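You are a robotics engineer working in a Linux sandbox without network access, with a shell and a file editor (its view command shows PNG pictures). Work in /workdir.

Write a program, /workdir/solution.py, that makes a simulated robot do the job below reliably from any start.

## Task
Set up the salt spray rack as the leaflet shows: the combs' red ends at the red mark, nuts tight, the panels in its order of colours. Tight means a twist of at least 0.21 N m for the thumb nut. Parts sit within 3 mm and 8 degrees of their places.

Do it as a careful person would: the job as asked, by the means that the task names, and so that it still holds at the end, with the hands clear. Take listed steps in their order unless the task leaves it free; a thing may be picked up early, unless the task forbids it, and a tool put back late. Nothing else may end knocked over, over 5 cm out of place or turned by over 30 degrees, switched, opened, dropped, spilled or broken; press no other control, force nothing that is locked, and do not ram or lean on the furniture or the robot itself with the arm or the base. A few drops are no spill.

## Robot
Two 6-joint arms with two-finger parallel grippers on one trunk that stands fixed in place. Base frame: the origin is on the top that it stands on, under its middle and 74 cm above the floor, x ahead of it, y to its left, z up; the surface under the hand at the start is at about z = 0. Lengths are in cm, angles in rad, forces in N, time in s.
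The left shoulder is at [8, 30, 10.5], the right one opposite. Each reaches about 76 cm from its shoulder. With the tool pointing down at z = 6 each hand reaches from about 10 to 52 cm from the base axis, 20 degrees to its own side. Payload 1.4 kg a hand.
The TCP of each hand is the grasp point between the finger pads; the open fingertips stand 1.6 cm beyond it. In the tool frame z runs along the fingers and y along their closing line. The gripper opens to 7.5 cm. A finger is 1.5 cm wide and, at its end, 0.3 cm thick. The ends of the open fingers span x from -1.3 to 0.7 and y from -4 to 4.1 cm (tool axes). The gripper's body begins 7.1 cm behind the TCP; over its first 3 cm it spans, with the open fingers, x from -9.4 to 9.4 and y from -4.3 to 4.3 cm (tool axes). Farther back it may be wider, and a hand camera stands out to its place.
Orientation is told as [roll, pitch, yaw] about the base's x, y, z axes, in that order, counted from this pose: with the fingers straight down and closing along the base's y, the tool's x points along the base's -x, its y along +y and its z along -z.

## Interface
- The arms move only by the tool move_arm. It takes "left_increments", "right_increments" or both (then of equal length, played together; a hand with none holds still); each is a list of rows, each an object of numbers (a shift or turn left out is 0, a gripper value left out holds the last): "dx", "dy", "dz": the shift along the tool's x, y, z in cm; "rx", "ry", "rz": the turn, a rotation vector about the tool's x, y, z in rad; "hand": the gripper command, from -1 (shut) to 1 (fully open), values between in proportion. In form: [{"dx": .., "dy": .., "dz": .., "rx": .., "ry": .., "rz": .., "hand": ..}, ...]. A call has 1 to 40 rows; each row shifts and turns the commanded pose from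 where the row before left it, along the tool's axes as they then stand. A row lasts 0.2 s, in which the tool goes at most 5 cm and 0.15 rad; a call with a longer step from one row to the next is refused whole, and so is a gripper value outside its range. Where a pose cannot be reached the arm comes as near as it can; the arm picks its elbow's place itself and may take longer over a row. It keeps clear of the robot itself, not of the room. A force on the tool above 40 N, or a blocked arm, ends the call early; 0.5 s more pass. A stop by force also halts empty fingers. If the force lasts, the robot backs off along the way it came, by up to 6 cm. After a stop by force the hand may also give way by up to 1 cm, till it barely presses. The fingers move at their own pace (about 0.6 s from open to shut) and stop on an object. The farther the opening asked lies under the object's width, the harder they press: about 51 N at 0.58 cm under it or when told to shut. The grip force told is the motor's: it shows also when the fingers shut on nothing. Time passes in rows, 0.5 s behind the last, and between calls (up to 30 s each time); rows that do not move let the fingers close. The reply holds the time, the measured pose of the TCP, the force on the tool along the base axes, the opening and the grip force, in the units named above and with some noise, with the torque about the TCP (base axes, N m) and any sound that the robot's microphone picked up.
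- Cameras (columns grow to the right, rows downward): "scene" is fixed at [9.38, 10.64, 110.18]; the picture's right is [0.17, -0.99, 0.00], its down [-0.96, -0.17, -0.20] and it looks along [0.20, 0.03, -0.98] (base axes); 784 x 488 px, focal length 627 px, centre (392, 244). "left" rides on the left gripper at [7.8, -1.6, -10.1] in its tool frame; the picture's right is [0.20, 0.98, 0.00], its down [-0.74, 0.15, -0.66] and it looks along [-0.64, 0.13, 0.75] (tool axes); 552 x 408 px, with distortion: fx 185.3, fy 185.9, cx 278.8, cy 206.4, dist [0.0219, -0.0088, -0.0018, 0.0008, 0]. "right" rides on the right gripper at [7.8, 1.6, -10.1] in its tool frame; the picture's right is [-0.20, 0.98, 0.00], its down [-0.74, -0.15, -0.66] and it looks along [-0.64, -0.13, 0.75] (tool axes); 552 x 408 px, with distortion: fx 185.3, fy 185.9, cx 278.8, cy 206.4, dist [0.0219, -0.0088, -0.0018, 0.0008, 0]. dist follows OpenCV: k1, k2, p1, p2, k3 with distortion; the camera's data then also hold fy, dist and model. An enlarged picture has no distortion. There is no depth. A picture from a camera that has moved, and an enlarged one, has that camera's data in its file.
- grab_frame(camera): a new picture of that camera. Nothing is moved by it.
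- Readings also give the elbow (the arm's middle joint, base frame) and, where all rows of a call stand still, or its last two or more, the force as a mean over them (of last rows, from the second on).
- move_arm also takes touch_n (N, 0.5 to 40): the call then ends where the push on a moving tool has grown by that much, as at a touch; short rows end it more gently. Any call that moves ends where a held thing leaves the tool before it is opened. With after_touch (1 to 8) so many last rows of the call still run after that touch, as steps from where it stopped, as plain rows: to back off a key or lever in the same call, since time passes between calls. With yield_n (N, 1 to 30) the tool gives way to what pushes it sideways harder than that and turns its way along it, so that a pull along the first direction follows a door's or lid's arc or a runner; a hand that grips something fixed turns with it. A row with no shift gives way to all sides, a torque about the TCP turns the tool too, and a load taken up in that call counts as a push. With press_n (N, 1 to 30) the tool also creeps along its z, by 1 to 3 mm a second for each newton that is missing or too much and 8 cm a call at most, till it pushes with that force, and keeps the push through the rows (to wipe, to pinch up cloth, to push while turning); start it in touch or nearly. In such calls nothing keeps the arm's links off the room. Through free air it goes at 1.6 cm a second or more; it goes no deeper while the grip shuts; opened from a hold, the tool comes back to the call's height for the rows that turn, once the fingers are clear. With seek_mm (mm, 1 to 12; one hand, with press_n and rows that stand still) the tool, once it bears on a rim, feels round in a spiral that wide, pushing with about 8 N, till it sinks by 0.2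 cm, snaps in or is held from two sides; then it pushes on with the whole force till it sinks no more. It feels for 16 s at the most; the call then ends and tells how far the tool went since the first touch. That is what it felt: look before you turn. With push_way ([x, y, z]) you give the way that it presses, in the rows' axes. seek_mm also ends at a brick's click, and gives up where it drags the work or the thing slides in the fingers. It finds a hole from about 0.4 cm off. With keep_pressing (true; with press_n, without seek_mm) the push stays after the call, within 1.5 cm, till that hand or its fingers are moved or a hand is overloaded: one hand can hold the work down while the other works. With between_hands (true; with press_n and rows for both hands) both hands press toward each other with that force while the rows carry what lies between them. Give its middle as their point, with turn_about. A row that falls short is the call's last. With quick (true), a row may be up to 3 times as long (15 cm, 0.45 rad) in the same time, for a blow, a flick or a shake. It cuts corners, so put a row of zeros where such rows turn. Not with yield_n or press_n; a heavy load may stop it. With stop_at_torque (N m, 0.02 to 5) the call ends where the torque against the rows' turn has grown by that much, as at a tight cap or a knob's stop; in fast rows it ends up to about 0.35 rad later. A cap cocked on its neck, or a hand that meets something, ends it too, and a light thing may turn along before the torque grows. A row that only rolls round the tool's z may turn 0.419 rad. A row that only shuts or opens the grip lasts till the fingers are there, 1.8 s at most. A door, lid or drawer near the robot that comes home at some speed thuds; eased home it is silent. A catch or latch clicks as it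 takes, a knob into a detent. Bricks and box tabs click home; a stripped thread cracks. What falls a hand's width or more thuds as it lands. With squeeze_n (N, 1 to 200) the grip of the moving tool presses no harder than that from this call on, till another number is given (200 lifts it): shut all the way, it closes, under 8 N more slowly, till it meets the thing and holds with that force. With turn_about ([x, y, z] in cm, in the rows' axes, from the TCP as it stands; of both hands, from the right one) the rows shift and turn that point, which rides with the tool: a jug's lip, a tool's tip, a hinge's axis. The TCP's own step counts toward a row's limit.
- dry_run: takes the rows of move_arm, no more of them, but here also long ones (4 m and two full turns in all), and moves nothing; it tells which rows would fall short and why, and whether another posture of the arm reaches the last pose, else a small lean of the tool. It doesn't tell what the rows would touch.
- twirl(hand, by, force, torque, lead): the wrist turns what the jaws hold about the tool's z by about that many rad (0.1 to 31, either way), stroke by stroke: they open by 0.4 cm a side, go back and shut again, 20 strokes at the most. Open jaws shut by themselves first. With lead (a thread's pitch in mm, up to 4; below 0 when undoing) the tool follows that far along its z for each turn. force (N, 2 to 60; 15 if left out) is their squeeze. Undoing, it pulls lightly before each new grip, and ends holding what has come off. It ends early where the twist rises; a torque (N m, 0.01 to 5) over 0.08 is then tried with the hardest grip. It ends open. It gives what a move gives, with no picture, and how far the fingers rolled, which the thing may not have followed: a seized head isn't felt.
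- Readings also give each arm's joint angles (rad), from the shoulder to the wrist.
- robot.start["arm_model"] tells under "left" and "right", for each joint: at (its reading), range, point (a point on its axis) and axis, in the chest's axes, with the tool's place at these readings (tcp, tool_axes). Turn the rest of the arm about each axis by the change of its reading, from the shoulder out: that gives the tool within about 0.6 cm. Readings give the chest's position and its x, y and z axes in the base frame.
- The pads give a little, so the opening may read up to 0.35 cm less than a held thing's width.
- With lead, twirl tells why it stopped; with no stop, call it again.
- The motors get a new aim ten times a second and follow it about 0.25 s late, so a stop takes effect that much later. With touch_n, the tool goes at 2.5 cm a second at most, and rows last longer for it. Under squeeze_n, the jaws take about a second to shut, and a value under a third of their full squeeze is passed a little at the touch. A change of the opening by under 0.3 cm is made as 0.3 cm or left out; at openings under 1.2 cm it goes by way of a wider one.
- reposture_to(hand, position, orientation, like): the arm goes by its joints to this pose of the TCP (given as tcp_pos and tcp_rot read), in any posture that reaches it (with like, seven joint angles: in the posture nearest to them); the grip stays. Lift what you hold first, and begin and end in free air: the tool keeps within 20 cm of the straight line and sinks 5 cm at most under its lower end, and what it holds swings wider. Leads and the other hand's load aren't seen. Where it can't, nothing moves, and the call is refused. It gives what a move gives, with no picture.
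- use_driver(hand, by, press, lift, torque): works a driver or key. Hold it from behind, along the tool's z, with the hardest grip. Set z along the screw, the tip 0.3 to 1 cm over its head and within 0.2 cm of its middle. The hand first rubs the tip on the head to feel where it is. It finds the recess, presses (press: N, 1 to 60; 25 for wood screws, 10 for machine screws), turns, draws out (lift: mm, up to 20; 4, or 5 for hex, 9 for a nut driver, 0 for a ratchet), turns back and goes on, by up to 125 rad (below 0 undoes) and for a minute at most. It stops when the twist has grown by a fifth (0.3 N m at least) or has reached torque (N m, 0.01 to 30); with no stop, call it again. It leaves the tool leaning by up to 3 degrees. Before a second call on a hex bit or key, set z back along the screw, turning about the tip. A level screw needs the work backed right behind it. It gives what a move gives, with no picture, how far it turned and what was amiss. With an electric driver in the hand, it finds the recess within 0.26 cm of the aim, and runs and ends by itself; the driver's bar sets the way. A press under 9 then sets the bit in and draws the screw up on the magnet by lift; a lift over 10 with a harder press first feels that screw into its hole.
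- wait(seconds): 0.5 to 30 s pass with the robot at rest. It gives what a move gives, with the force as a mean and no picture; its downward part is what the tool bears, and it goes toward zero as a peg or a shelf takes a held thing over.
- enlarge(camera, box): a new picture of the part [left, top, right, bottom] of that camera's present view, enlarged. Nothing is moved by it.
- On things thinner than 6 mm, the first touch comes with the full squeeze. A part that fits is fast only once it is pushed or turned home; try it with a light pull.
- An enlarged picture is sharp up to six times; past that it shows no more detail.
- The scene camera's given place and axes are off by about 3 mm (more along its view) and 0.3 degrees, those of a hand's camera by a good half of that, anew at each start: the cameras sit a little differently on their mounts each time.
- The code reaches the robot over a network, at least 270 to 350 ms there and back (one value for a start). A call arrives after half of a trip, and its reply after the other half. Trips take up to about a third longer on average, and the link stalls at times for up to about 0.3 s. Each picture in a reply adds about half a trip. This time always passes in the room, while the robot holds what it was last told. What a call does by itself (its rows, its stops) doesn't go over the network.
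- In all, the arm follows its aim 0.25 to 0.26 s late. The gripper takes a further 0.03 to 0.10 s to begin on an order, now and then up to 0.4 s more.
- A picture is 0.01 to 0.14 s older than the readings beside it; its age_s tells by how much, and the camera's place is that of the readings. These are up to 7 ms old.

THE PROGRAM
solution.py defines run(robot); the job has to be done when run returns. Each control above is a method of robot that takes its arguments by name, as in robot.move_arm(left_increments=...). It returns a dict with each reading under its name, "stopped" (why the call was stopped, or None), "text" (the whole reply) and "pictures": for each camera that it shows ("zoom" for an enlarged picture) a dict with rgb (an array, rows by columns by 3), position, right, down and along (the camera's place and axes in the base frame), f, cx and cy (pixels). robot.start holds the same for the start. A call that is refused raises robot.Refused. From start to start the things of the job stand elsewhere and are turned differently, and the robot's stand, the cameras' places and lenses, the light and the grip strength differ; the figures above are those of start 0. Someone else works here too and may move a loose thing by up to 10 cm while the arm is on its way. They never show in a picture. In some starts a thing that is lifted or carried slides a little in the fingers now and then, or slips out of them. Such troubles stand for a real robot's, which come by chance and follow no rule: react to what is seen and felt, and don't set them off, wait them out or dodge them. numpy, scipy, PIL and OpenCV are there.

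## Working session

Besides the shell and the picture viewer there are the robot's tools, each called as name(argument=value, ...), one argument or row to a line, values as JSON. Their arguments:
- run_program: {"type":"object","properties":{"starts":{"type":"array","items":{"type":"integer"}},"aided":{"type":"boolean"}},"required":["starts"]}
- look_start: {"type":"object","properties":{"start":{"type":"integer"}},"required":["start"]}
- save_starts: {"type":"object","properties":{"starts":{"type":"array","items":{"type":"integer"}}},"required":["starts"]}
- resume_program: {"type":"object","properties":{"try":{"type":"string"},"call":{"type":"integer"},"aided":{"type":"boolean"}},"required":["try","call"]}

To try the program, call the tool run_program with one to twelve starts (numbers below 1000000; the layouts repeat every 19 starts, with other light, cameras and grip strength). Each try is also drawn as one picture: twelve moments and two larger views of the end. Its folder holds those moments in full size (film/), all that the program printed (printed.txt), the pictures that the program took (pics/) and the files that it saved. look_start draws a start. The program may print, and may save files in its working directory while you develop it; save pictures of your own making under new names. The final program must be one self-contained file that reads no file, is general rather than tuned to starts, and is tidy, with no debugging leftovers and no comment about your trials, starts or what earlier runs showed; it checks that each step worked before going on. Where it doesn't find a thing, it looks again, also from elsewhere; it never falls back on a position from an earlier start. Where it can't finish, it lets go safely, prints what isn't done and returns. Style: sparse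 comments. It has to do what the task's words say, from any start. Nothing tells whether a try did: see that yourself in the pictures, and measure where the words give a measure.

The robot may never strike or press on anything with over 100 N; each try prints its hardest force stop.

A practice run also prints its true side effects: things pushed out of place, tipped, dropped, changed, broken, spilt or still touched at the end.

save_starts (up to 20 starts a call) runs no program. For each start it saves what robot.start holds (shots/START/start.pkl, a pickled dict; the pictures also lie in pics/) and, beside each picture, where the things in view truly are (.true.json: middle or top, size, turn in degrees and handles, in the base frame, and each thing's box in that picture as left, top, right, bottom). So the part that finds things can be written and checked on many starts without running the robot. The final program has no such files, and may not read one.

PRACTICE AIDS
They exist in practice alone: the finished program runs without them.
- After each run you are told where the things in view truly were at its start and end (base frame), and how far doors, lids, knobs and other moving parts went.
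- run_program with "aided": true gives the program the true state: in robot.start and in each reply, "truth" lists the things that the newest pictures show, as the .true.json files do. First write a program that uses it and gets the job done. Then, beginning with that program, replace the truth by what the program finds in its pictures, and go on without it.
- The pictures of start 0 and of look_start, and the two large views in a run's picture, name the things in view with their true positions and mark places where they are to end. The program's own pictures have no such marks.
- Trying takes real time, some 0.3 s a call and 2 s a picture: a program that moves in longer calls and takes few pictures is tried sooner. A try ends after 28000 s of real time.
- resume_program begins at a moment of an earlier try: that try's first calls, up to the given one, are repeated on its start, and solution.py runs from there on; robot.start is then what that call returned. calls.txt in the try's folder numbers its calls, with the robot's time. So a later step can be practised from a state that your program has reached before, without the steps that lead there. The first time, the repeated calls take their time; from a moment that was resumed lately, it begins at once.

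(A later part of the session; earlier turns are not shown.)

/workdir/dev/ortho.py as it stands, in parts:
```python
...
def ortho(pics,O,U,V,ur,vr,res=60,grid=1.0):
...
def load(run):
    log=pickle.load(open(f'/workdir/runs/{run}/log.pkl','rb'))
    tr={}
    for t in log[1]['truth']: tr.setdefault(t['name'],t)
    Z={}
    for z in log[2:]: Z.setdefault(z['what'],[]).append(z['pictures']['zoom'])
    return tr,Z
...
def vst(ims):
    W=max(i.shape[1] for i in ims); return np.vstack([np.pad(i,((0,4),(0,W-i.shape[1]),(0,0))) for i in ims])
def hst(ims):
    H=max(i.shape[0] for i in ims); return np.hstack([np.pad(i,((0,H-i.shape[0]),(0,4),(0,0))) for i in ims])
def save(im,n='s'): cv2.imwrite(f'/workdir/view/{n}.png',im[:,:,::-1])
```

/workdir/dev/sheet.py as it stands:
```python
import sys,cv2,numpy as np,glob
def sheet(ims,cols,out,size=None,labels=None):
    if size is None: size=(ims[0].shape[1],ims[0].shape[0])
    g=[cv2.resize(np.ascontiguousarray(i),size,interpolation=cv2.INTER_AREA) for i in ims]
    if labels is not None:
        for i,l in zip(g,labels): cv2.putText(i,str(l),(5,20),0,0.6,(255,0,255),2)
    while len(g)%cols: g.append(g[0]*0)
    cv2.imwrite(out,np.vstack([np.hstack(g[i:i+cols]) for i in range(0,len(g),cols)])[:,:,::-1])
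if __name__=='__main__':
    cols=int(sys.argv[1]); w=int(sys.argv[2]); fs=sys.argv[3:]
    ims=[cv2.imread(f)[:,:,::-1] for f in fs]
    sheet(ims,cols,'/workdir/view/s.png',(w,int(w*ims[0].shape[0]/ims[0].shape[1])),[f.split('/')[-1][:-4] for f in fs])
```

View /workdir/start0/pics/000_scene.png

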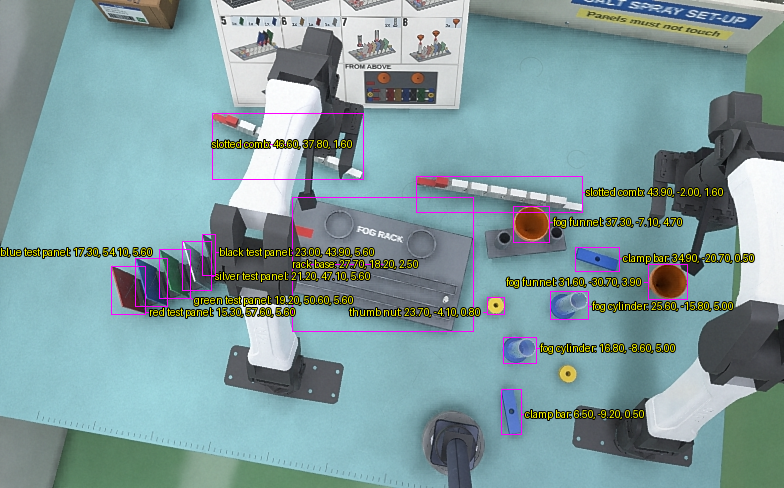

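```bash
cd /workdir; ls shots/0 shots/0/pics; cat shots/0/pics/*scene*.true.json | head -c 6000; ls pics | head
```

```text
shots/0:
pics
start.pkl

shots/0/pics:
000_left.json
000_left.png
000_left.true.json
000_right.json
000_right.png
000_right.true.json
000_scene.json
000_scene.png
000_scene.true.json
{"time_s": 0.0, "things": [{"name": "rack base", "centre": [27.7, 18.2, 2.5], "size": [32.4, 17.0, 4.9], "yaw": -94.0, "tilt": 0, "foot_top_z": [0.0, 4.9], "box": [292, 197, 473, 331]}, {"name": "slotted comb", "centre": [46.6, 37.8, 1.6], "size": [30.0, 1.2, 3.2], "yaw": -103.0, "tilt": 0, "foot_top_z": [0.0, 3.2], "box": [212, 113, 363, 179]}, {"name": "clamp bar", "centre": [34.9, -20.7, 0.5], "size": [2.0, 7.2, 1.0], "yaw": 171.0, "tilt": 0, "foot_top_z": [0.0, 1.0], "box": [575, 247, 619, 271]}, {"name": "slotted comb", "centre": [43.9, -2.0, 1.6], "size": [30.0, 1.2, 3.2], "yaw": -90.0, "tilt": 0, "foot_top_z": [0.0, 3.2], "box": [416, 176, 582, 212]}, {"name": "clamp bar", "centre": [6.5, -9.2, 0.5], "size": [2.0, 7.2, 1.0], "yaw": 108.0, "tilt": 0, "foot_top_z": [0.0, 1.0], "box": [501, 389, 521, 434]}, {"name": "silver test panel", "centre": [21.2, 47.1, 5.6], "size": [0.2, 7.0, 10.0], "yaw": -61.0, "tilt": 2, "foot_top_z": [0.6, 10.6], "box": [182, 241, 211, 290]}, {"name": "red test panel", "centre": [15.3, 57.6, 5.6], "size": [0.2, 7.0, 10.0], "yaw": -61.0, "tilt": 2, "foot_top_z": [0.6, 10.6], "box": [111, 266, 145, 314]}, {"name": "gold test panel", "centre": [25.1, 40.2, 5.6], "size": [0.2, 7.0, 10.0], "yaw": -61.0, "tilt": 2, "foot_top_z": [0.6, 10.6]}, {"name": "blue test panel", "centre": [17.3, 54.1, 5.6], "size": [0.2, 7.0, 10.0], "yaw": -61.0, "tilt": 2, "foot_top_z": [0.6, 10.6], "box": [135, 258, 167, 306]}, {"name": "black test panel", "centre":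 [23.0, 43.9, 5.6], "size": [0.2, 7.0, 10.0], "yaw": -61.0, "tilt": 2, "foot_top_z": [0.6, 10.6], "box": [202, 234, 215, 275]}, {"name": "green test panel", "centre": [19.2, 50.6, 5.6], "size": [0.2, 7.0, 10.0], "yaw": -61.0, "tilt": 2, "foot_top_z": [0.6, 10.6], "box": [159, 249, 190, 298]}, {"name": "fog cylinder", "centre": [16.8, -8.6, 5.0], "size": [4.4, 4.4, 10.0], "yaw": 79.0, "tilt": 0, "foot_top_z": [0.0, 10.0], "box": [503, 337, 536, 363]}, {"name": "fog funnel", "centre": [37.3, -7.1, 4.7], "size": [5.8, 5.8, 7.8], "yaw": 45.0, "tilt": 0, "foot_top_z": [0.8, 8.6], "box": [513, 206, 549, 242]}, {"name": "fog cylinder", "centre": [25.6, -15.8, 5.0], "size": [4.4, 4.4, 10.0], "yaw": 75.0, "tilt": 0, "foot_top_z": [0.0, 10.0], "box": [550, 291, 588, 319]}, {"name": "fog funnel", "centre": [31.6, -30.7, 3.9], "size": [5.8, 5.8, 7.8], "yaw": -169.0, "tilt": 0, "foot_top_z": [0.0, 7.8], "box": [648, 264, 687, 299]}, {"name": "thumb nut", "centre": [23.7, -4.1, 0.8], "size": [2.8, 2.8, 1.6], "yaw": -50.0, "tilt": 0, "foot_top_z": [0.0, 1.6], "box": [487, 297, 504, 314]}]}
```

```bash
cd /workdir/dev; python3 sheet.py 3 660 ../shots/{0,1,2,3,4,5,6,7,8}/pics/000_scene.png; cp ../view/s.png ../view/s1.png;  python3 sheet.py 3 660 ../shots/{9,10,11,12,13,14,15,16,17,18}/pics/000_scene.png; cp ../view/s.png ../view/s2.png
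```

```text
(no output)
```

View /workdir/view/s1.png

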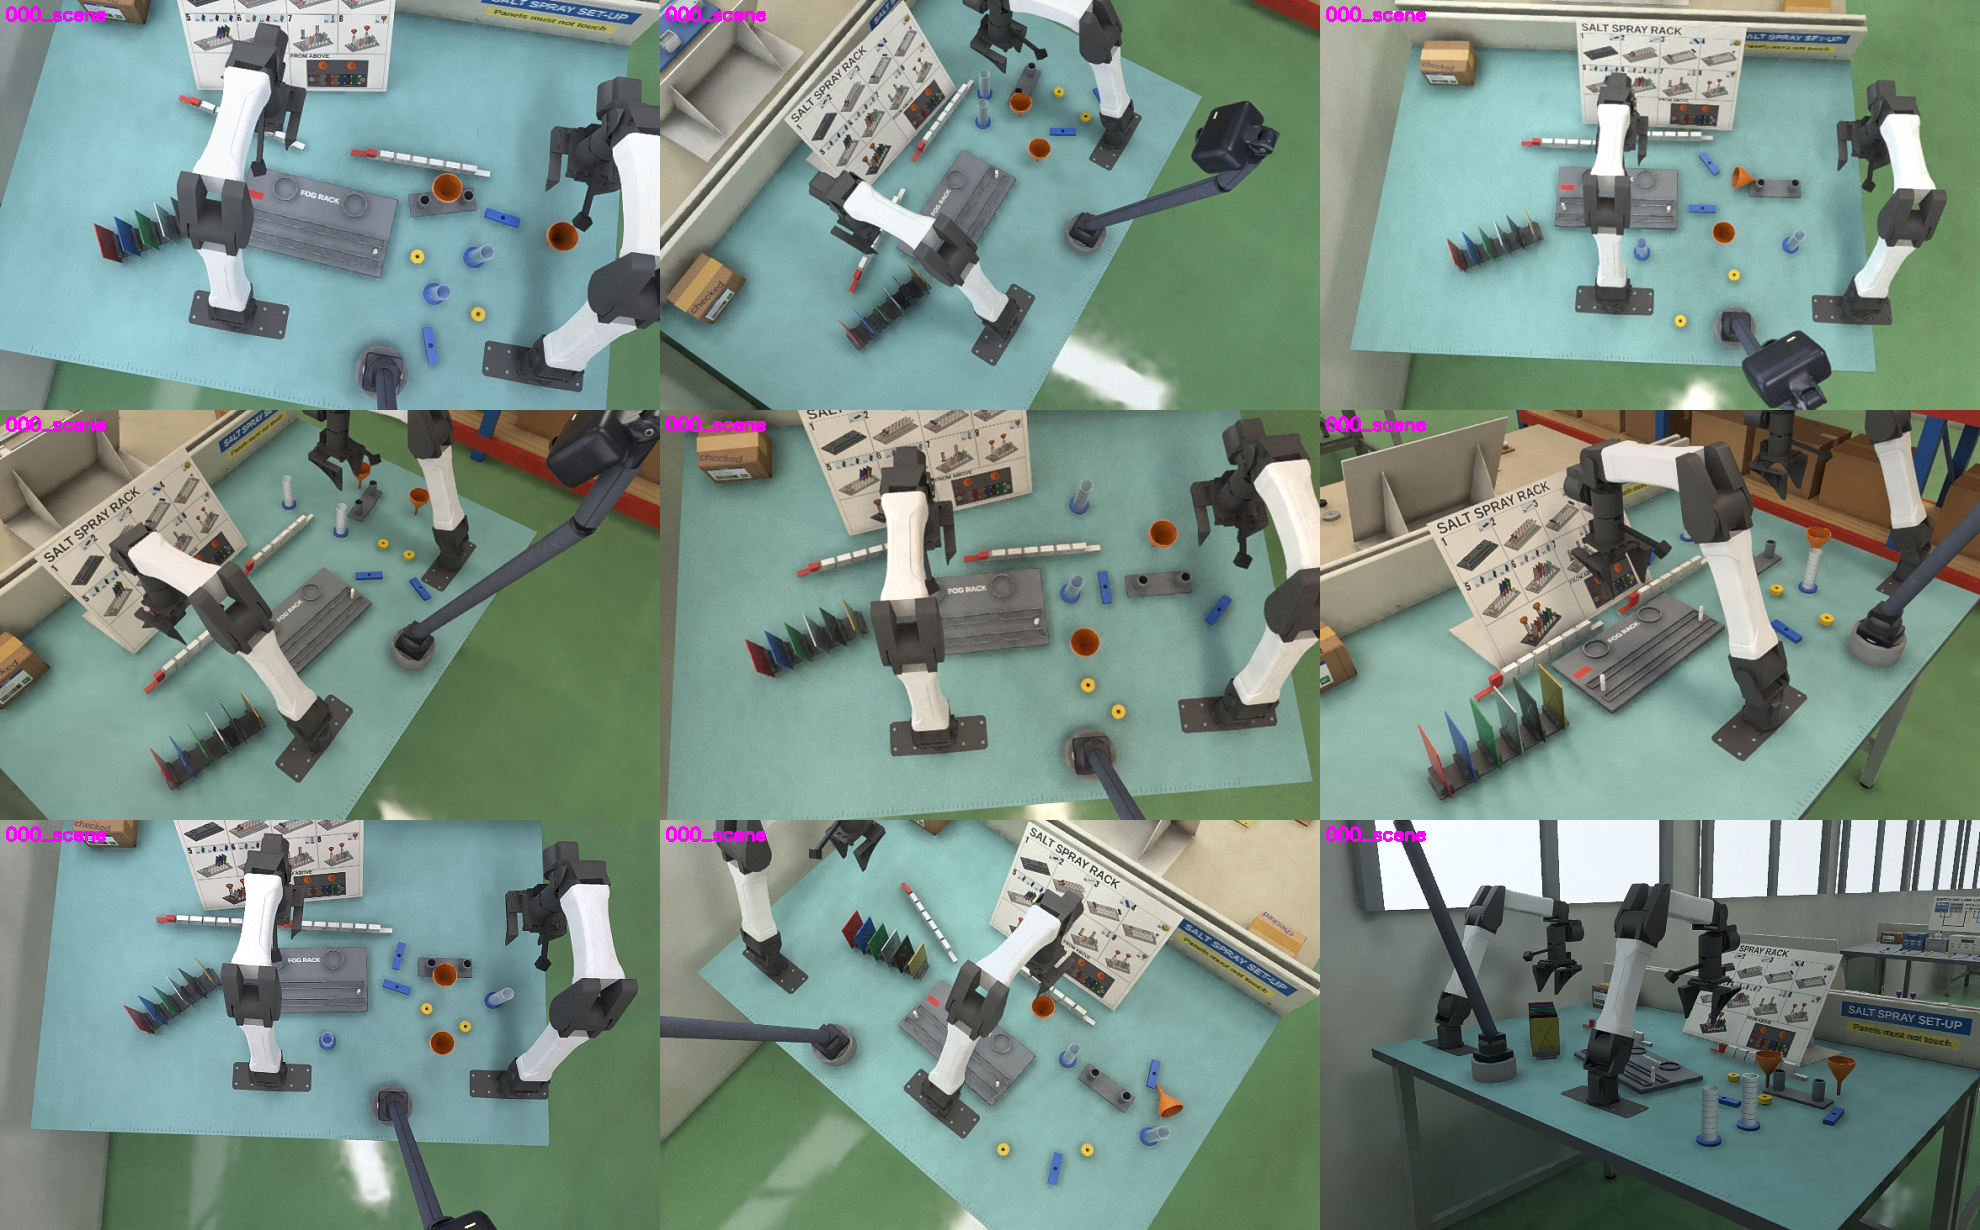

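View /workdir/view/s2.png

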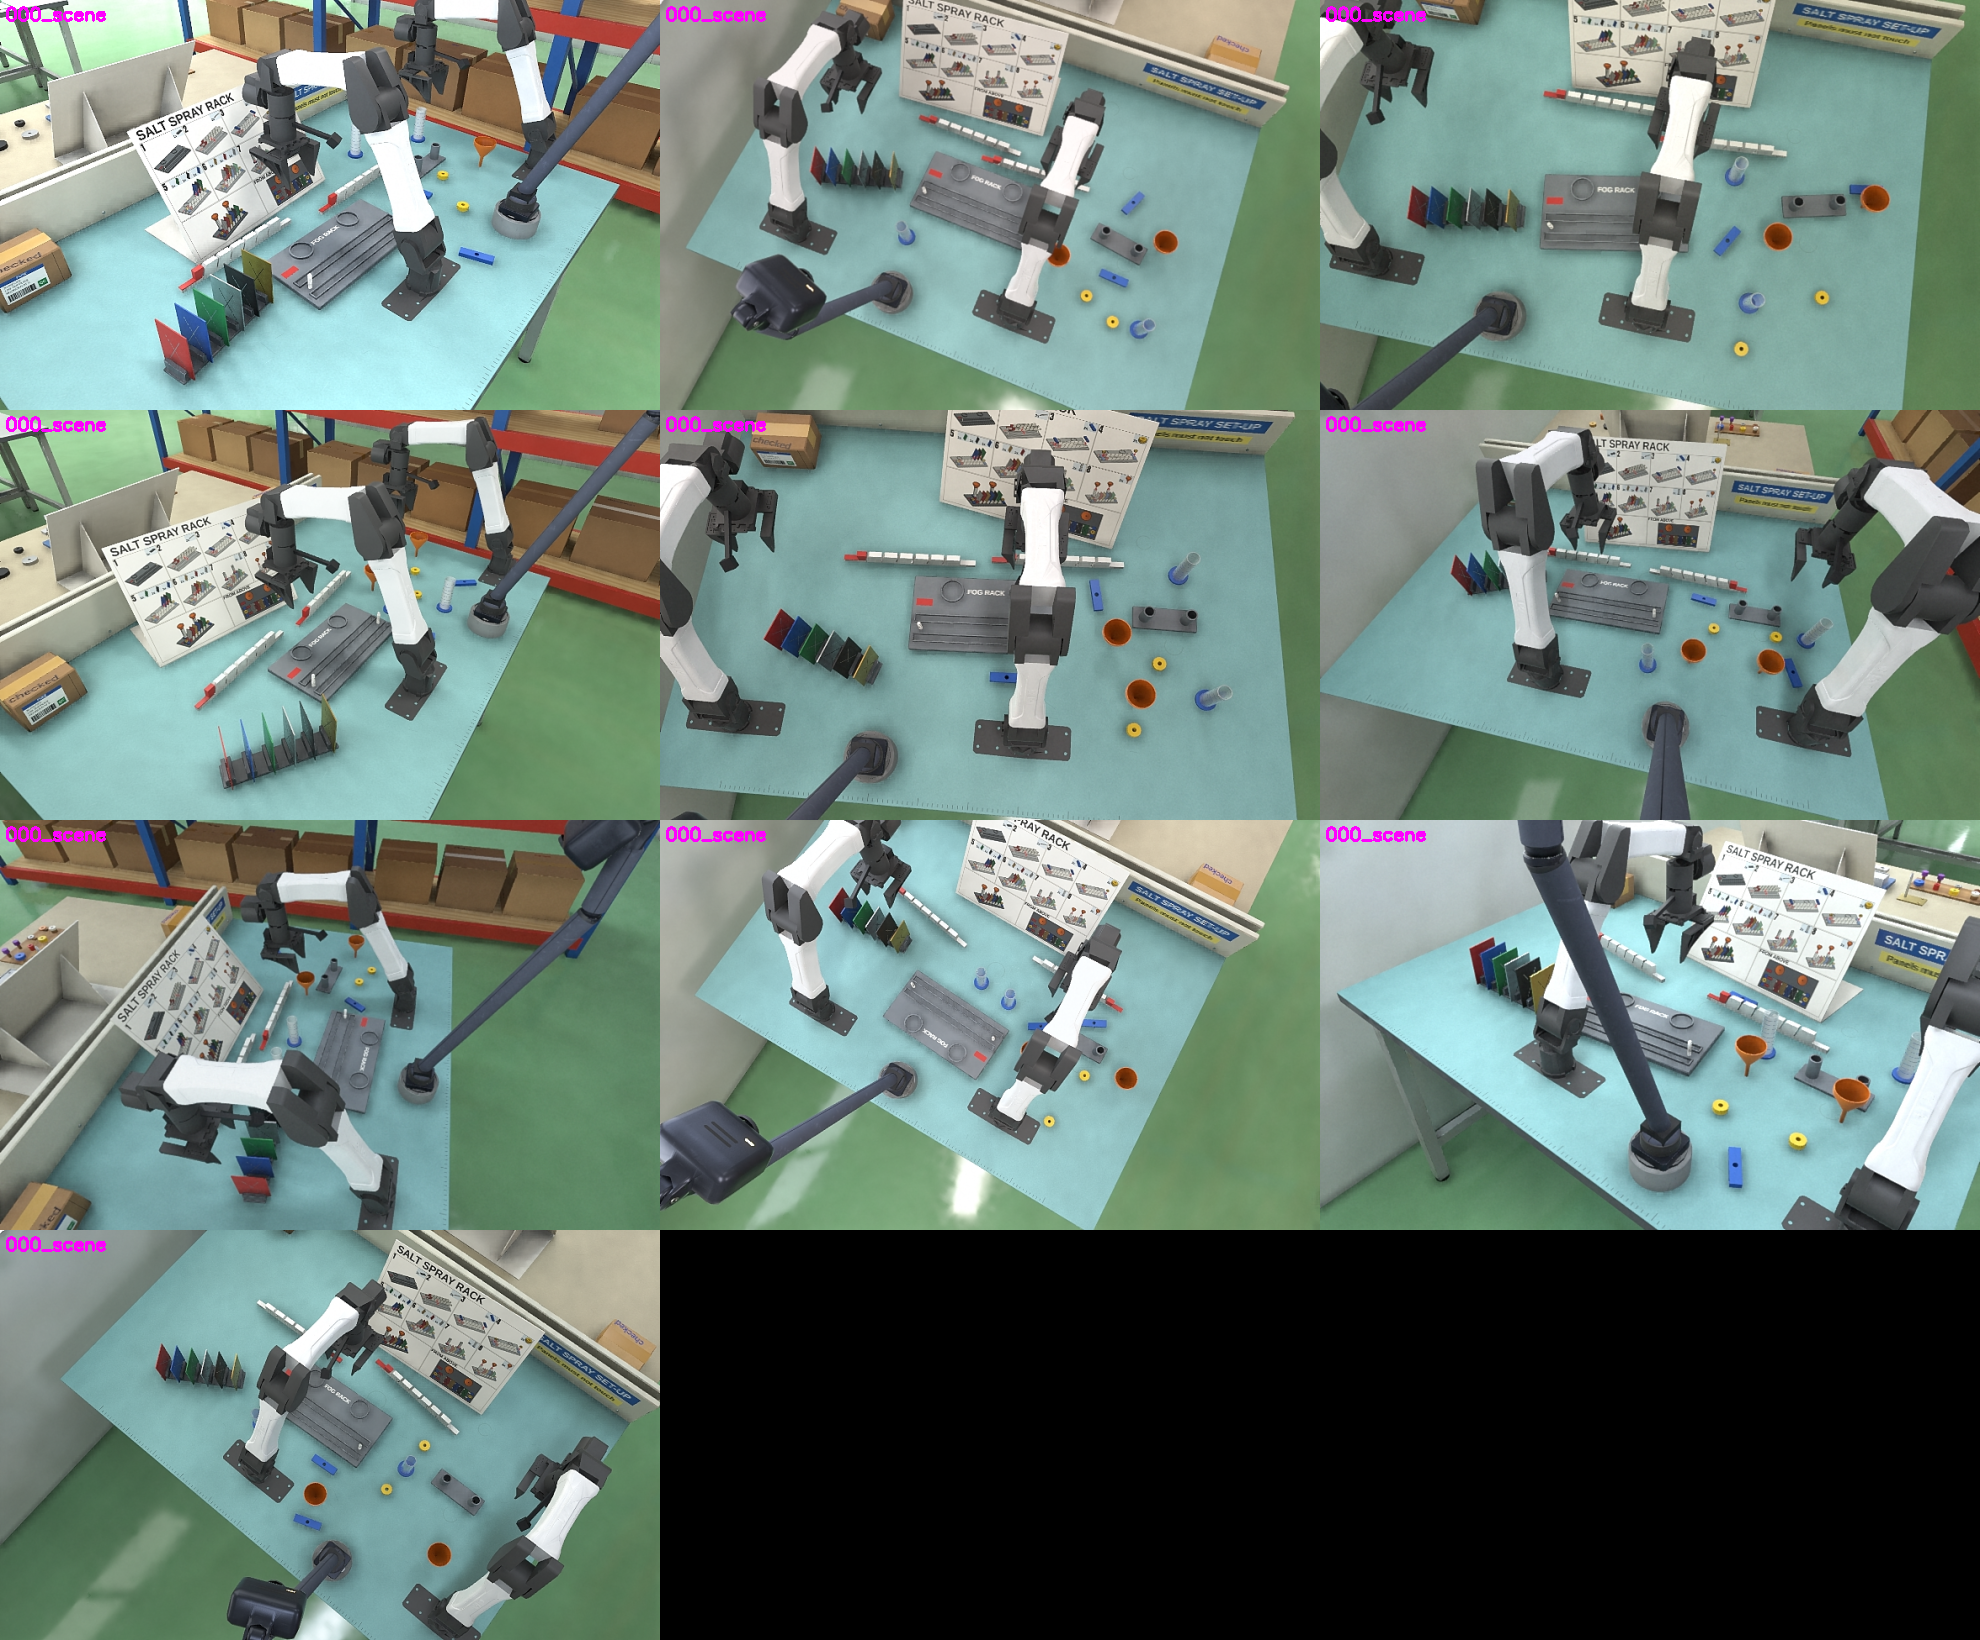

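```bash
cd /workdir/dev; cat > m1.py <<'E'
from ortho import *
for run in ('005_start8','005_start5','005_start4'):
    tr,Z=load(run); print(run,{k:len(v) for k,v in Z.items()}); 
    log=pickle.load(open(f'/workdir/runs/{run}/log.pkl','rb'))
    print([ (t['name'],t['centre'],t['size'],t['yaw']) for t in log[1]['truth'] if t['name'] in('panel block','funnel stand')])
ims=[]
for run in ('005_start8','005_start5'):
    tr,Z=load(run); row=[]
    for n,w,h in (('fog cylinder',3.2,11),('fog funnel',3.6,9),('thumb nut',2.5,3)):
        if n not in Z: continue
        p=Z[n][0]; O=np.array([*tr[n]['centre'][:2],0.]); d=O-p['position']; d[2]=0; d/=np.linalg.norm(d); U=np.array([d[1],-d[0],0])
        row.append(ortho([p],O,U,[0,0,1],(-w,w),(-2,h),res=60))
    ims.append(hst(row))
save(vst(ims))
E
python3 m1.py
```

```text
005_start8 {'rack base': 3, 'slotted comb': 3, 'clamp bar': 1, 'blue test panel': 1, 'black test panel': 1, 'fog cylinder': 1, 'fog funnel': 1, 'thumb nut': 1}
[]
005_start5 {'rack base': 3, 'slotted comb': 3, 'clamp bar': 1, 'blue test panel': 1, 'black test panel': 1, 'fog cylinder': 1, 'fog funnel': 1, 'thumb nut': 1}
[]
005_start4 {'rack base': 3, 'slotted comb': 3, 'clamp bar': 1, 'blue test panel': 1, 'black test panel': 1, 'fog cylinder': 1, 'fog funnel': 1, 'thumb nut': 1}
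[]
```

View /workdir/view/s.png

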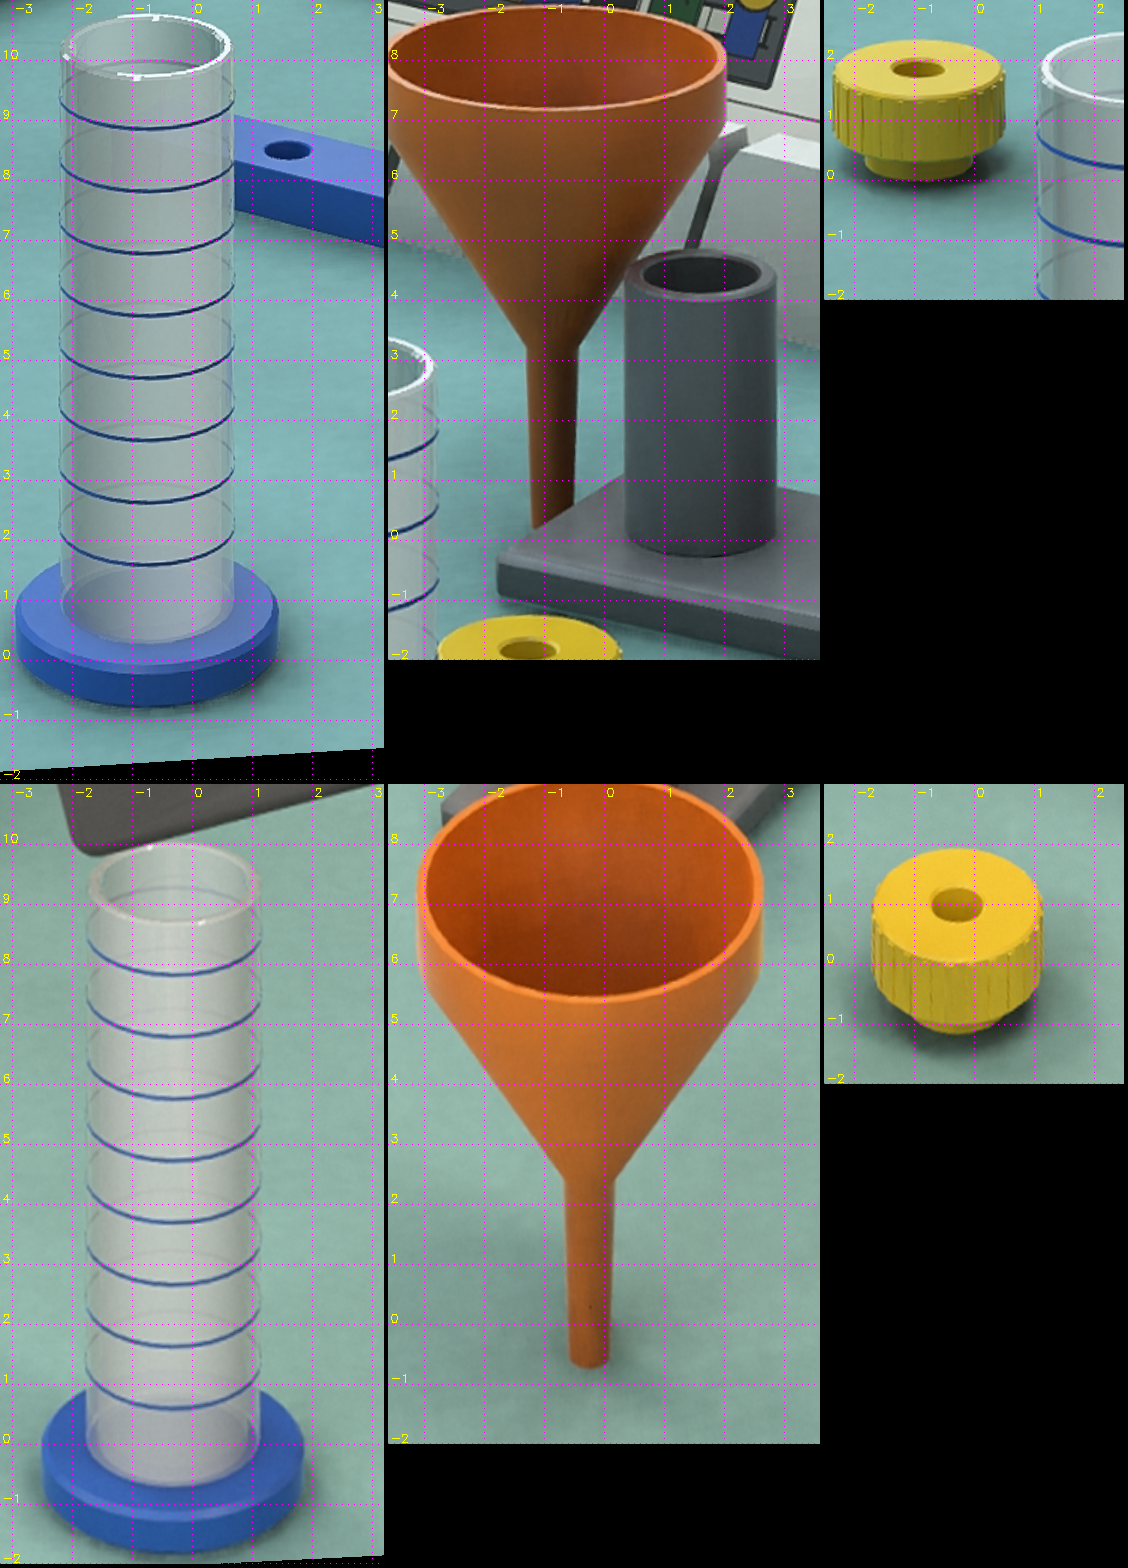

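```bash
cd /workdir/dev; ls ../runs/003_start2/pics | head -40; python3 - <<'E'
import json,glob,pickle
for s in range(19):
    T={}
    for f in glob.glob(f'/workdir/shots/{s}/pics/*.true.json'):
        for t in json.load(open(f))['things']: T[(t['name'],tuple(t['centre']))]=t
    for k,t in T.items():
        if k[0] in ('panel block','funnel stand') or 'leaf' in k[0] or k[0] not in ('rack base','slotted comb','clamp bar','thumb nut','fog cylinder','fog funnel') and 'panel' not in k[0]: print(s,t)
E
python3 sheet.py 3 600 ../runs/003_start2/pics/*zoom*.png
```

```text
000_left.json
000_left.png
000_right.json
000_right.png
000_scene.json
000_scene.png
002_scene.json
002_scene.png
003_zoom.json
003_zoom.png
004_zoom.json
004_zoom.png
005_zoom.json
005_zoom.png
006_zoom.json
006_zoom.png
007_zoom.json
007_zoom.png
008_zoom.json
008_zoom.png
009_zoom.json
009_zoom.png
010_zoom.json
010_zoom.png
011_zoom.json
011_zoom.png
012_zoom.json
012_zoom.png
```

View /workdir/view/s.png

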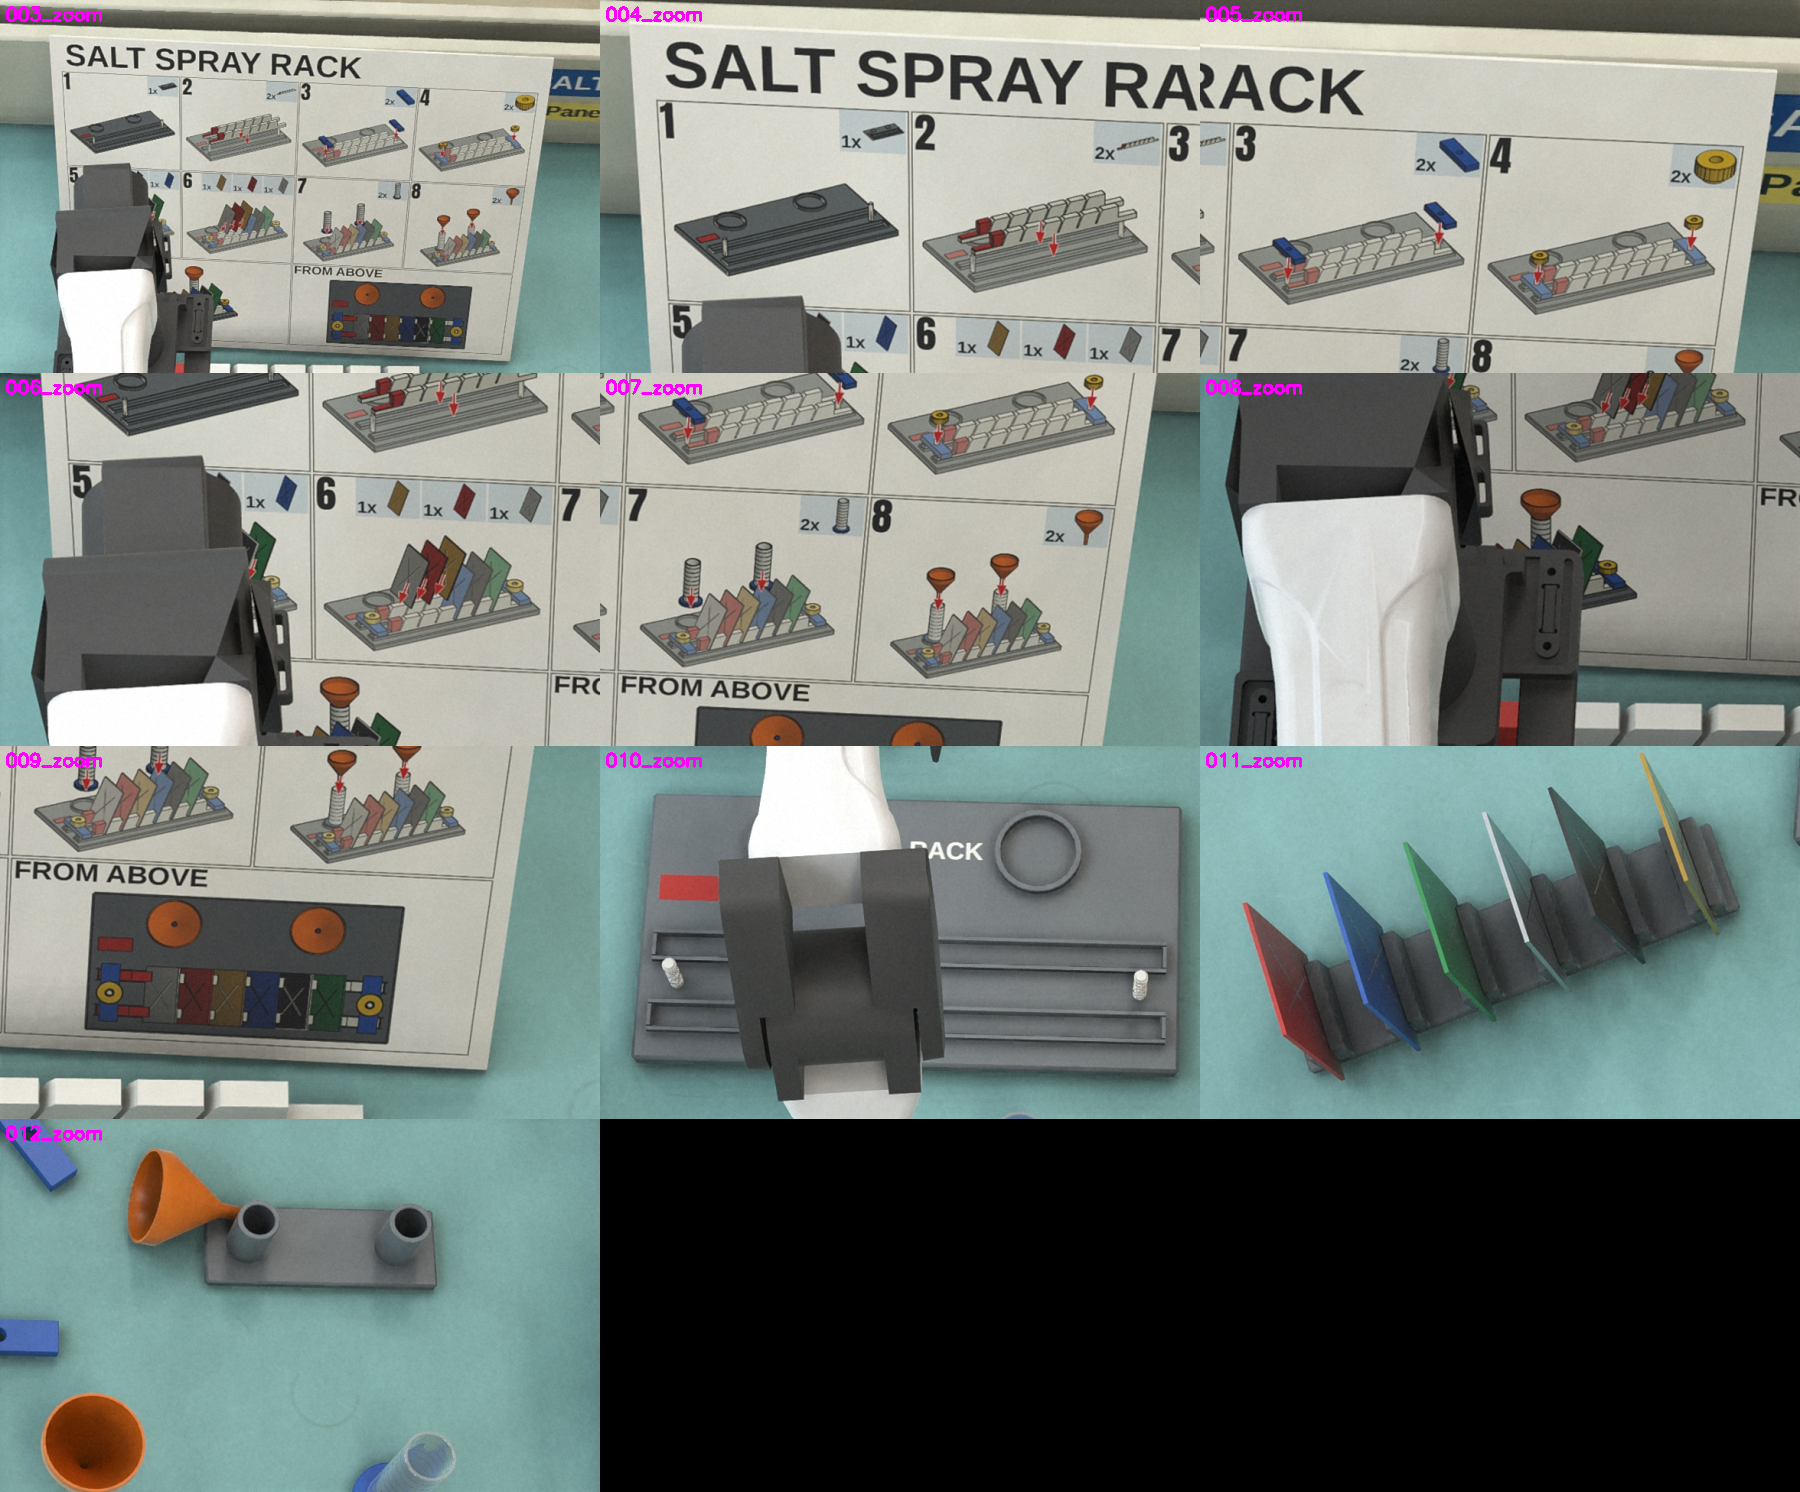

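```bash
cd /workdir; df -h . | tail -1; du -sh runs; cat dev/e4.py; head -c 5000 runs/008_start13/printed.txt
```

```text
/dev/vda        252G  1.8G   80G   3% /
328M	runs
def run(robot):
    r=robot.start; rng=np.random.default_rng(1); log=[]; cmd={}
    def joints(r,h):
        a=canon(h,r[h+'_joint angles']); T=read(r,h)
        J=np.stack([diff(fk(h,a),fk(h,a+np.eye(6)[k]*1e-5))/1e-5 for k in range(6)],1)/np.array([.012]*3+[.05]*3)[:,None]
        return a+np.linalg.solve(J.T@J+np.eye(6)/0.001**2,J.T@(diff(fk(h,a),T)/([.012]*3+[.05]*3)))
    def play(seq):
        nonlocal r
        r=robot.move_arm(**{h+'_increments':rows_between([fk(h,x) for x in [cmd[h]]+seq[h]]) for h in SIDE})
        for h in SIDE: cmd[h]=seq[h][-1]
        if r['stopped']: print(r['stopped'])
        return {h:joints(r,h) for h in SIDE}
    for P in ([0,0.4,-0.27,-0.25,0,0.3],[-0.3,-0.1,0.2,-0.4,0.1,-0.8]):
        P=np.array(P); Ps={h:P*[SIDE[h],1,1,1,1,1] for h in SIDE}
        for h in SIDE:
            T=fk(h,Ps[h]); e=Ro.from_matrix(T[:3,:3]@R0).as_euler('xyz')
            r=robot.reposture_to(hand=h,position=list(map(float,T[:3,3])),orientation=list(map(float,e))); cmd[h]=Ps[h]
        d=np.radians([0.35,0.8,0.9,0.8,0.75,0.8])
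        for mode in ('slow','fast','recentre','small'):
            sg=np.array([1,1,-1,1,-1,1])*rng.choice([-1,1])
            for i in range(9):
                t=np.radians(rng.uniform(-.3,.3,6)); back=np.radians(0.5 if mode=='small' else 1.0)
                b=t-sg*(d+back); f=t+sg*d
                s={'slow':[b,b]+[b+(f-b)*k/5 for k in (2,3,4,5)],'fast':[b,b,f],'recentre':[b,b,(b+f)/2,f,f,f,t],'small':[b,b,(b+f)/2,f]}[mode]
                a=play({h:[Ps[h]+x for x in s] for h in SIDE})
                log.append((mode,P,sg,{h:a[h]-Ps[h]-t for h in SIDE}))
        for n in (1,2):
          for amp in (0.8,1.0,1.2,1.4,1.6,1.9,2.2):
            for sgn in (1,1,-1,-1):
                sg=np.array([1,1,-1,1,-1,1])*sgn; a0=a
                a=play({h:[a0[h]]+[a0[h]+sg*d*amp]*n+[a0[h]] for h in SIDE})
                log.append(('pulse',P,(n,amp,sg),{h:a[h]-a0[h] for h in SIDE}))
    pickle.dump(log,open('log.pkl','wb'))
```

```bash
cd /workdir/dev; python3 - <<'E'
from k import *
log=pickle.load(open('../runs/008_start13/log.pkl','rb'))
np.set_printoptions(precision=2)
for m,P,x,d in log:
    if m=='pulse' and P[0]==0 and x[1]>=1.0: print(x[0],x[1],x[2][0],np.degrees(d['left'])*x[2],np.degrees(d['right'])*x[2])
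for m,P,x,d in log:
    if m!='pulse' and P[0]==0 and m in('slow','small'): print(m,x,np.degrees(d['left'])*x,np.degrees(d['right'])*x)
E
```

```text
1 1.0 1 [ 0.02 -0.01 -0.01  0.01  0.02 -0.01] [ 0.03  0.01  0.01 -0.01 -0.02  0.03]
1 1.0 1 [ 0.01 -0.01 -0.02 -0.02 -0.   -0.01] [-0.    0.01 -0.01 -0.01 -0.   -0.  ]
1 1.0 -1 [ 0.    0.04  0.28 -0.01 -0.    0.03] [ 0.02  0.01  0.01 -0.01 -0.02  0.04]
1 1.0 -1 [ 0.01 -0.01  0.3   0.02  0.02 -0.04] [ 0.03  0.01  0.01 -0.01  0.02 -0.01]
1 1.2 1 [ 0.02  0.03  0.01  0.03  0.01 -0.01] [ 0.06 -0.01 -0.03  0.    0.02  0.02]
1 1.2 1 [-0.    0.    0.01  0.06 -0.   -0.  ] [ 0.02 -0.   -0.    0.   -0.    0.05]
1 1.2 -1 [ 0.    0.04  0.14  0.03 -0.03  0.11] [ 0.04  0.    0.   -0.01  0.02  0.15]
1 1.2 -1 [-0.01  0.02  0.29  0.03  0.03  0.12] [-0.   -0.   -0.    0.   -0.01  0.02]
1 1.4 1 [0.03 0.04 0.03 0.07 0.02 0.05] [ 0.04  0.01 -0.01 -0.01 -0.    0.04]
1 1.4 1 [ 0.03 -0.01 -0.01 -0.01  0.1  -0.02] [ 0.01 -0.01 -0.01  0.01 -0.01  0.02]
1 1.4 -1 [0.03 0.03 0.68 0.07 0.15 0.03] [-0.02 -0.    0.14 -0.01  0.01  0.07]
1 1.4 -1 [-0.03 -0.01  0.14  0.    0.07  0.05] [0.03 0.01 0.02 0.03 0.18 0.02]
1 1.6 1 [0.   0.02 0.   0.01 0.   0.02] [0.07 0.02 0.01 0.03 0.08 0.03]
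1 1.6 1 [ 0.   -0.01 -0.01  0.01  0.01  0.07] [ 0.01 -0.01 -0.01  0.01 -0.   -0.01]
1 1.6 -1 [0.01 0.04 0.56 0.05 0.11 0.08] [0.01 0.04 0.34 0.06 0.14 0.03]
1 1.6 -1 [ 0.02 -0.02  0.67  0.09  0.21  0.05] [0.02 0.01 0.29 0.11 0.15 0.02]
1 1.9 1 [ 0.06  0.   -0.02  0.08  0.07  0.03] [ 0.01 -0.   -0.02  0.06  0.02  0.06]
1 1.9 1 [ 0.03 -0.04 -0.03  0.08  0.04 -0.02] [0.02 0.01 0.01 0.06 0.11 0.04]
1 1.9 -1 [ 0.09 -0.01  0.71  0.09  0.26  0.21] [0.07 0.01 0.6  0.11 0.18 0.16]
1 1.9 -1 [0.03 0.03 0.6  0.13 0.04 0.27] [-0.06  0.    0.62  0.16  0.17  0.14]
1 2.2 1 [0.06 0.01 0.02 0.25 0.21 0.2 ] [0.12 0.02 0.   0.19 0.19 0.11]
1 2.2 1 [0.07 0.02 0.02 0.19 0.2  0.15] [0.03 0.04 0.04 0.19 0.23 0.07]
1 2.2 -1 [0.02 0.02 0.66 0.16 0.2  0.39] [-0.01  0.06  0.61  0.11  0.12  0.24]
1 2.2 -1 [0.01 0.   1.   0.28 0.32 0.31] [0.01 0.01 0.55 0.12 0.33 0.21]
2 1.0 1 [ 0.06  0.   -0.02  0.05  0.06 -0.  ] [ 0.05 -0.04 -0.06 -0.02  0.04  0.04]
2 1.0 1 [ 0.03 -0.02 -0.02 -0.06  0.03 -0.02] [ 0.01 -0.    0.    0.   -0.   -0.01]
2 1.0 -1 [ 0.05 -0.03  0.2  -0.02  0.02  0.09] [ 0.03  0.01  0.09 -0.03  0.02  0.1 ]
2 1.0 -1 [ 0.04  0.01  0.17 -0.02  0.09  0.12] [ 0.03  0.    0.11 -0.01  0.04  0.01]
2 1.2 1 [ 0.1  -0.01 -0.01  0.12  0.08  0.16] [ 0.07  0.01 -0.01  0.11  0.17 -0.  ]
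2 1.2 1 [ 0.02  0.02 -0.02  0.04  0.01  0.04] [ 0.03 -0.02 -0.03  0.01  0.08  0.05]
2 1.2 -1 [0.07 0.02 0.44 0.05 0.12 0.2 ] [-0.    0.01  0.73  0.15  0.14  0.07]
2 1.2 -1 [-0.06 -0.01  0.56  0.02  0.16  0.16] [ 0.04 -0.02  0.59  0.05  0.25  0.07]
2 1.4 1 [ 0.05  0.01 -0.01  0.09  0.15 -0.  ] [ 0.08 -0.   -0.02  0.07  0.17  0.02]
2 1.4 1 [ 0.12 -0.02 -0.02  0.09  0.19 -0.  ] [ 0.1   0.01 -0.03  0.05  0.16  0.01]
2 1.4 -1 [-0.03 -0.    0.69  0.1   0.24  0.3 ] [0.   0.03 0.88 0.33 0.22 0.19]
2 1.4 -1 [0.01 0.07 0.73 0.1  0.21 0.21] [ 0.03 -0.02  0.86  0.2   0.23  0.16]
2 1.6 1 [0.03 0.02 0.02 0.19 0.18 0.26] [ 0.04 -0.   -0.05  0.15  0.18  0.29]
2 1.6 1 [0.08 0.03 0.03 0.1  0.24 0.02] [ 0.04 -0.01  0.02  0.26  0.26  0.14]
2 1.6 -1 [-0.1   0.05  0.72  0.1   0.28  0.56] [-0.05  0.05  0.69  0.13  0.26  0.36]
2 1.6 -1 [-0.01  0.02  1.    0.13  0.25  0.54] [-0.02 -0.01  0.66  0.16  0.21  0.34]
2 1.9 1 [-0.01  0.04  0.09  0.47  0.24  0.24] [ 0.03 -0.02  0.05  0.46  0.2   0.33]
2 1.9 1 [ 0.01 -0.04  0.14  0.59  0.25  0.27] [ 0.06 -0.    0.    0.44  0.28  0.3 ]
2 1.9 -1 [-0.07  0.3   1.43  0.33  0.35  0.87] [-0.01  0.    0.63  0.06  0.28  0.52]
2 1.9 -1 [-0.04  0.1   0.93  0.29  0.33  0.63] [-0.02  0.12  1.29  0.47  0.29  0.53]
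2 2.2 1 [0.19 0.16 0.38 0.66 0.34 0.49] [ 0.21 -0.    0.02  0.37  0.56  0.32]
2 2.2 1 [0.15 0.1  0.28 0.56 0.36 0.43] [0.22 0.14 0.19 0.46 0.59 0.51]
2 2.2 -1 [-0.04  0.4   1.6   0.56  0.66  0.65] [0.04 0.23 1.3  0.32 0.59 0.7 ]
2 2.2 -1 [-0.04  0.44  1.57  0.54  0.52  0.82] [-0.13  0.12  1.12  0.31  0.52  0.61]
slow [-1 -1  1 -1  1 -1] [-0.18 -0.69  0.09 -0.06  0.17 -0.1 ] [-0.1  -0.91 -0.32 -0.51  0.18 -0.06]
slow [-1 -1  1 -1  1 -1] [-0.17 -0.45 -0.07 -0.33  0.02 -0.  ] [-0.04 -0.65 -0.24 -0.41  0.2  -0.17]
slow [-1 -1  1 -1  1 -1] [-0.24 -0.62 -0.02 -0.23  0.05 -0.01] [-0.4  -0.6   0.52  0.08 -0.1  -0.11]
slow [-1 -1  1 -1  1 -1] [-0.2  -0.29  0.45  0.04  0.21 -0.05] [-0.14 -0.36 -0.19 -0.35  0.19 -0.13]
slow [-1 -1  1 -1  1 -1] [-0.15 -0.44  0.51  0.08  0.14 -0.11] [-0.18 -0.51 -0.4  -0.45  0.23 -0.16]
slow [-1 -1  1 -1  1 -1] [-0.17 -0.38  0.3  -0.06  0.14 -0.09] [-0.17 -0.48  0.01 -0.16  0.15 -0.17]
slow [-1 -1  1 -1  1 -1] [-0.4  -0.46  0.41  0.08 -0.12  0.16] [-0.37 -0.55  0.05 -0.15 -0.11  0.16]
slow [-1 -1  1 -1  1 -1] [-0.22 -0.22  0.3  -0.1   0.14  0.07] [-0.15 -0.34  0.28 -0.13  0.12 -0.11]
slow [-1 -1  1 -1  1 -1] [-0.2  -0.3   0.29 -0.12  0.21  0.04] [-0.38 -0.42  0.1  -0.21 -0.1   0.04]
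small [-1 -1  1 -1  1 -1] [-0.21 -0.25  0.89  0.12 -0.1   0.08] [-0.08 -0.39  0.73  0.09  0.2  -0.18]
small [-1 -1  1 -1  1 -1] [-0.08 -0.12  0.57 -0.03  0.05  0.11] [-0.   -0.28  0.66  0.1  -0.04  0.06]
small [-1 -1  1 -1  1 -1] [-0.34 -0.08  0.7   0.05  0.01  0.15] [-0.4  -0.28  0.34 -0.17 -0.02  0.22]
small [-1 -1  1 -1  1 -1] [-0.24  0.13  0.23 -0.19 -0.03  0.18] [-0.25 -0.03  0.76 -0.16  0.05 -0.11]
small [-1 -1  1 -1  1 -1] [ 0.05 -0.02  0.08 -0.11  0.19  0.1 ] [ 0.13 -0.15  0.4  -0.18  0.27  0.12]
small [-1 -1  1 -1  1 -1] [-0.41 -0.11  0.48 -0.06  0.01  0.15] [-0.22 -0.23  0.58 -0.02  0.22  0.03]
small [-1 -1  1 -1  1 -1] [-0.1  -0.1   0.44 -0.08  0.19  0.06] [ 0.04 -0.23  0.23 -0.27 -0.02  0.12]
small [-1 -1  1 -1  1 -1] [-0.09 -0.16  0.48 -0.28  0.18  0.02] [-0.04 -0.29  0.5  -0.13  0.06  0.03]
small [-1 -1  1 -1  1 -1] [-0.12  0.15  0.27 -0.27 -0.09  0.02] [-0.07  0.01  0.55 -0.02 -0.05  0.14]
```

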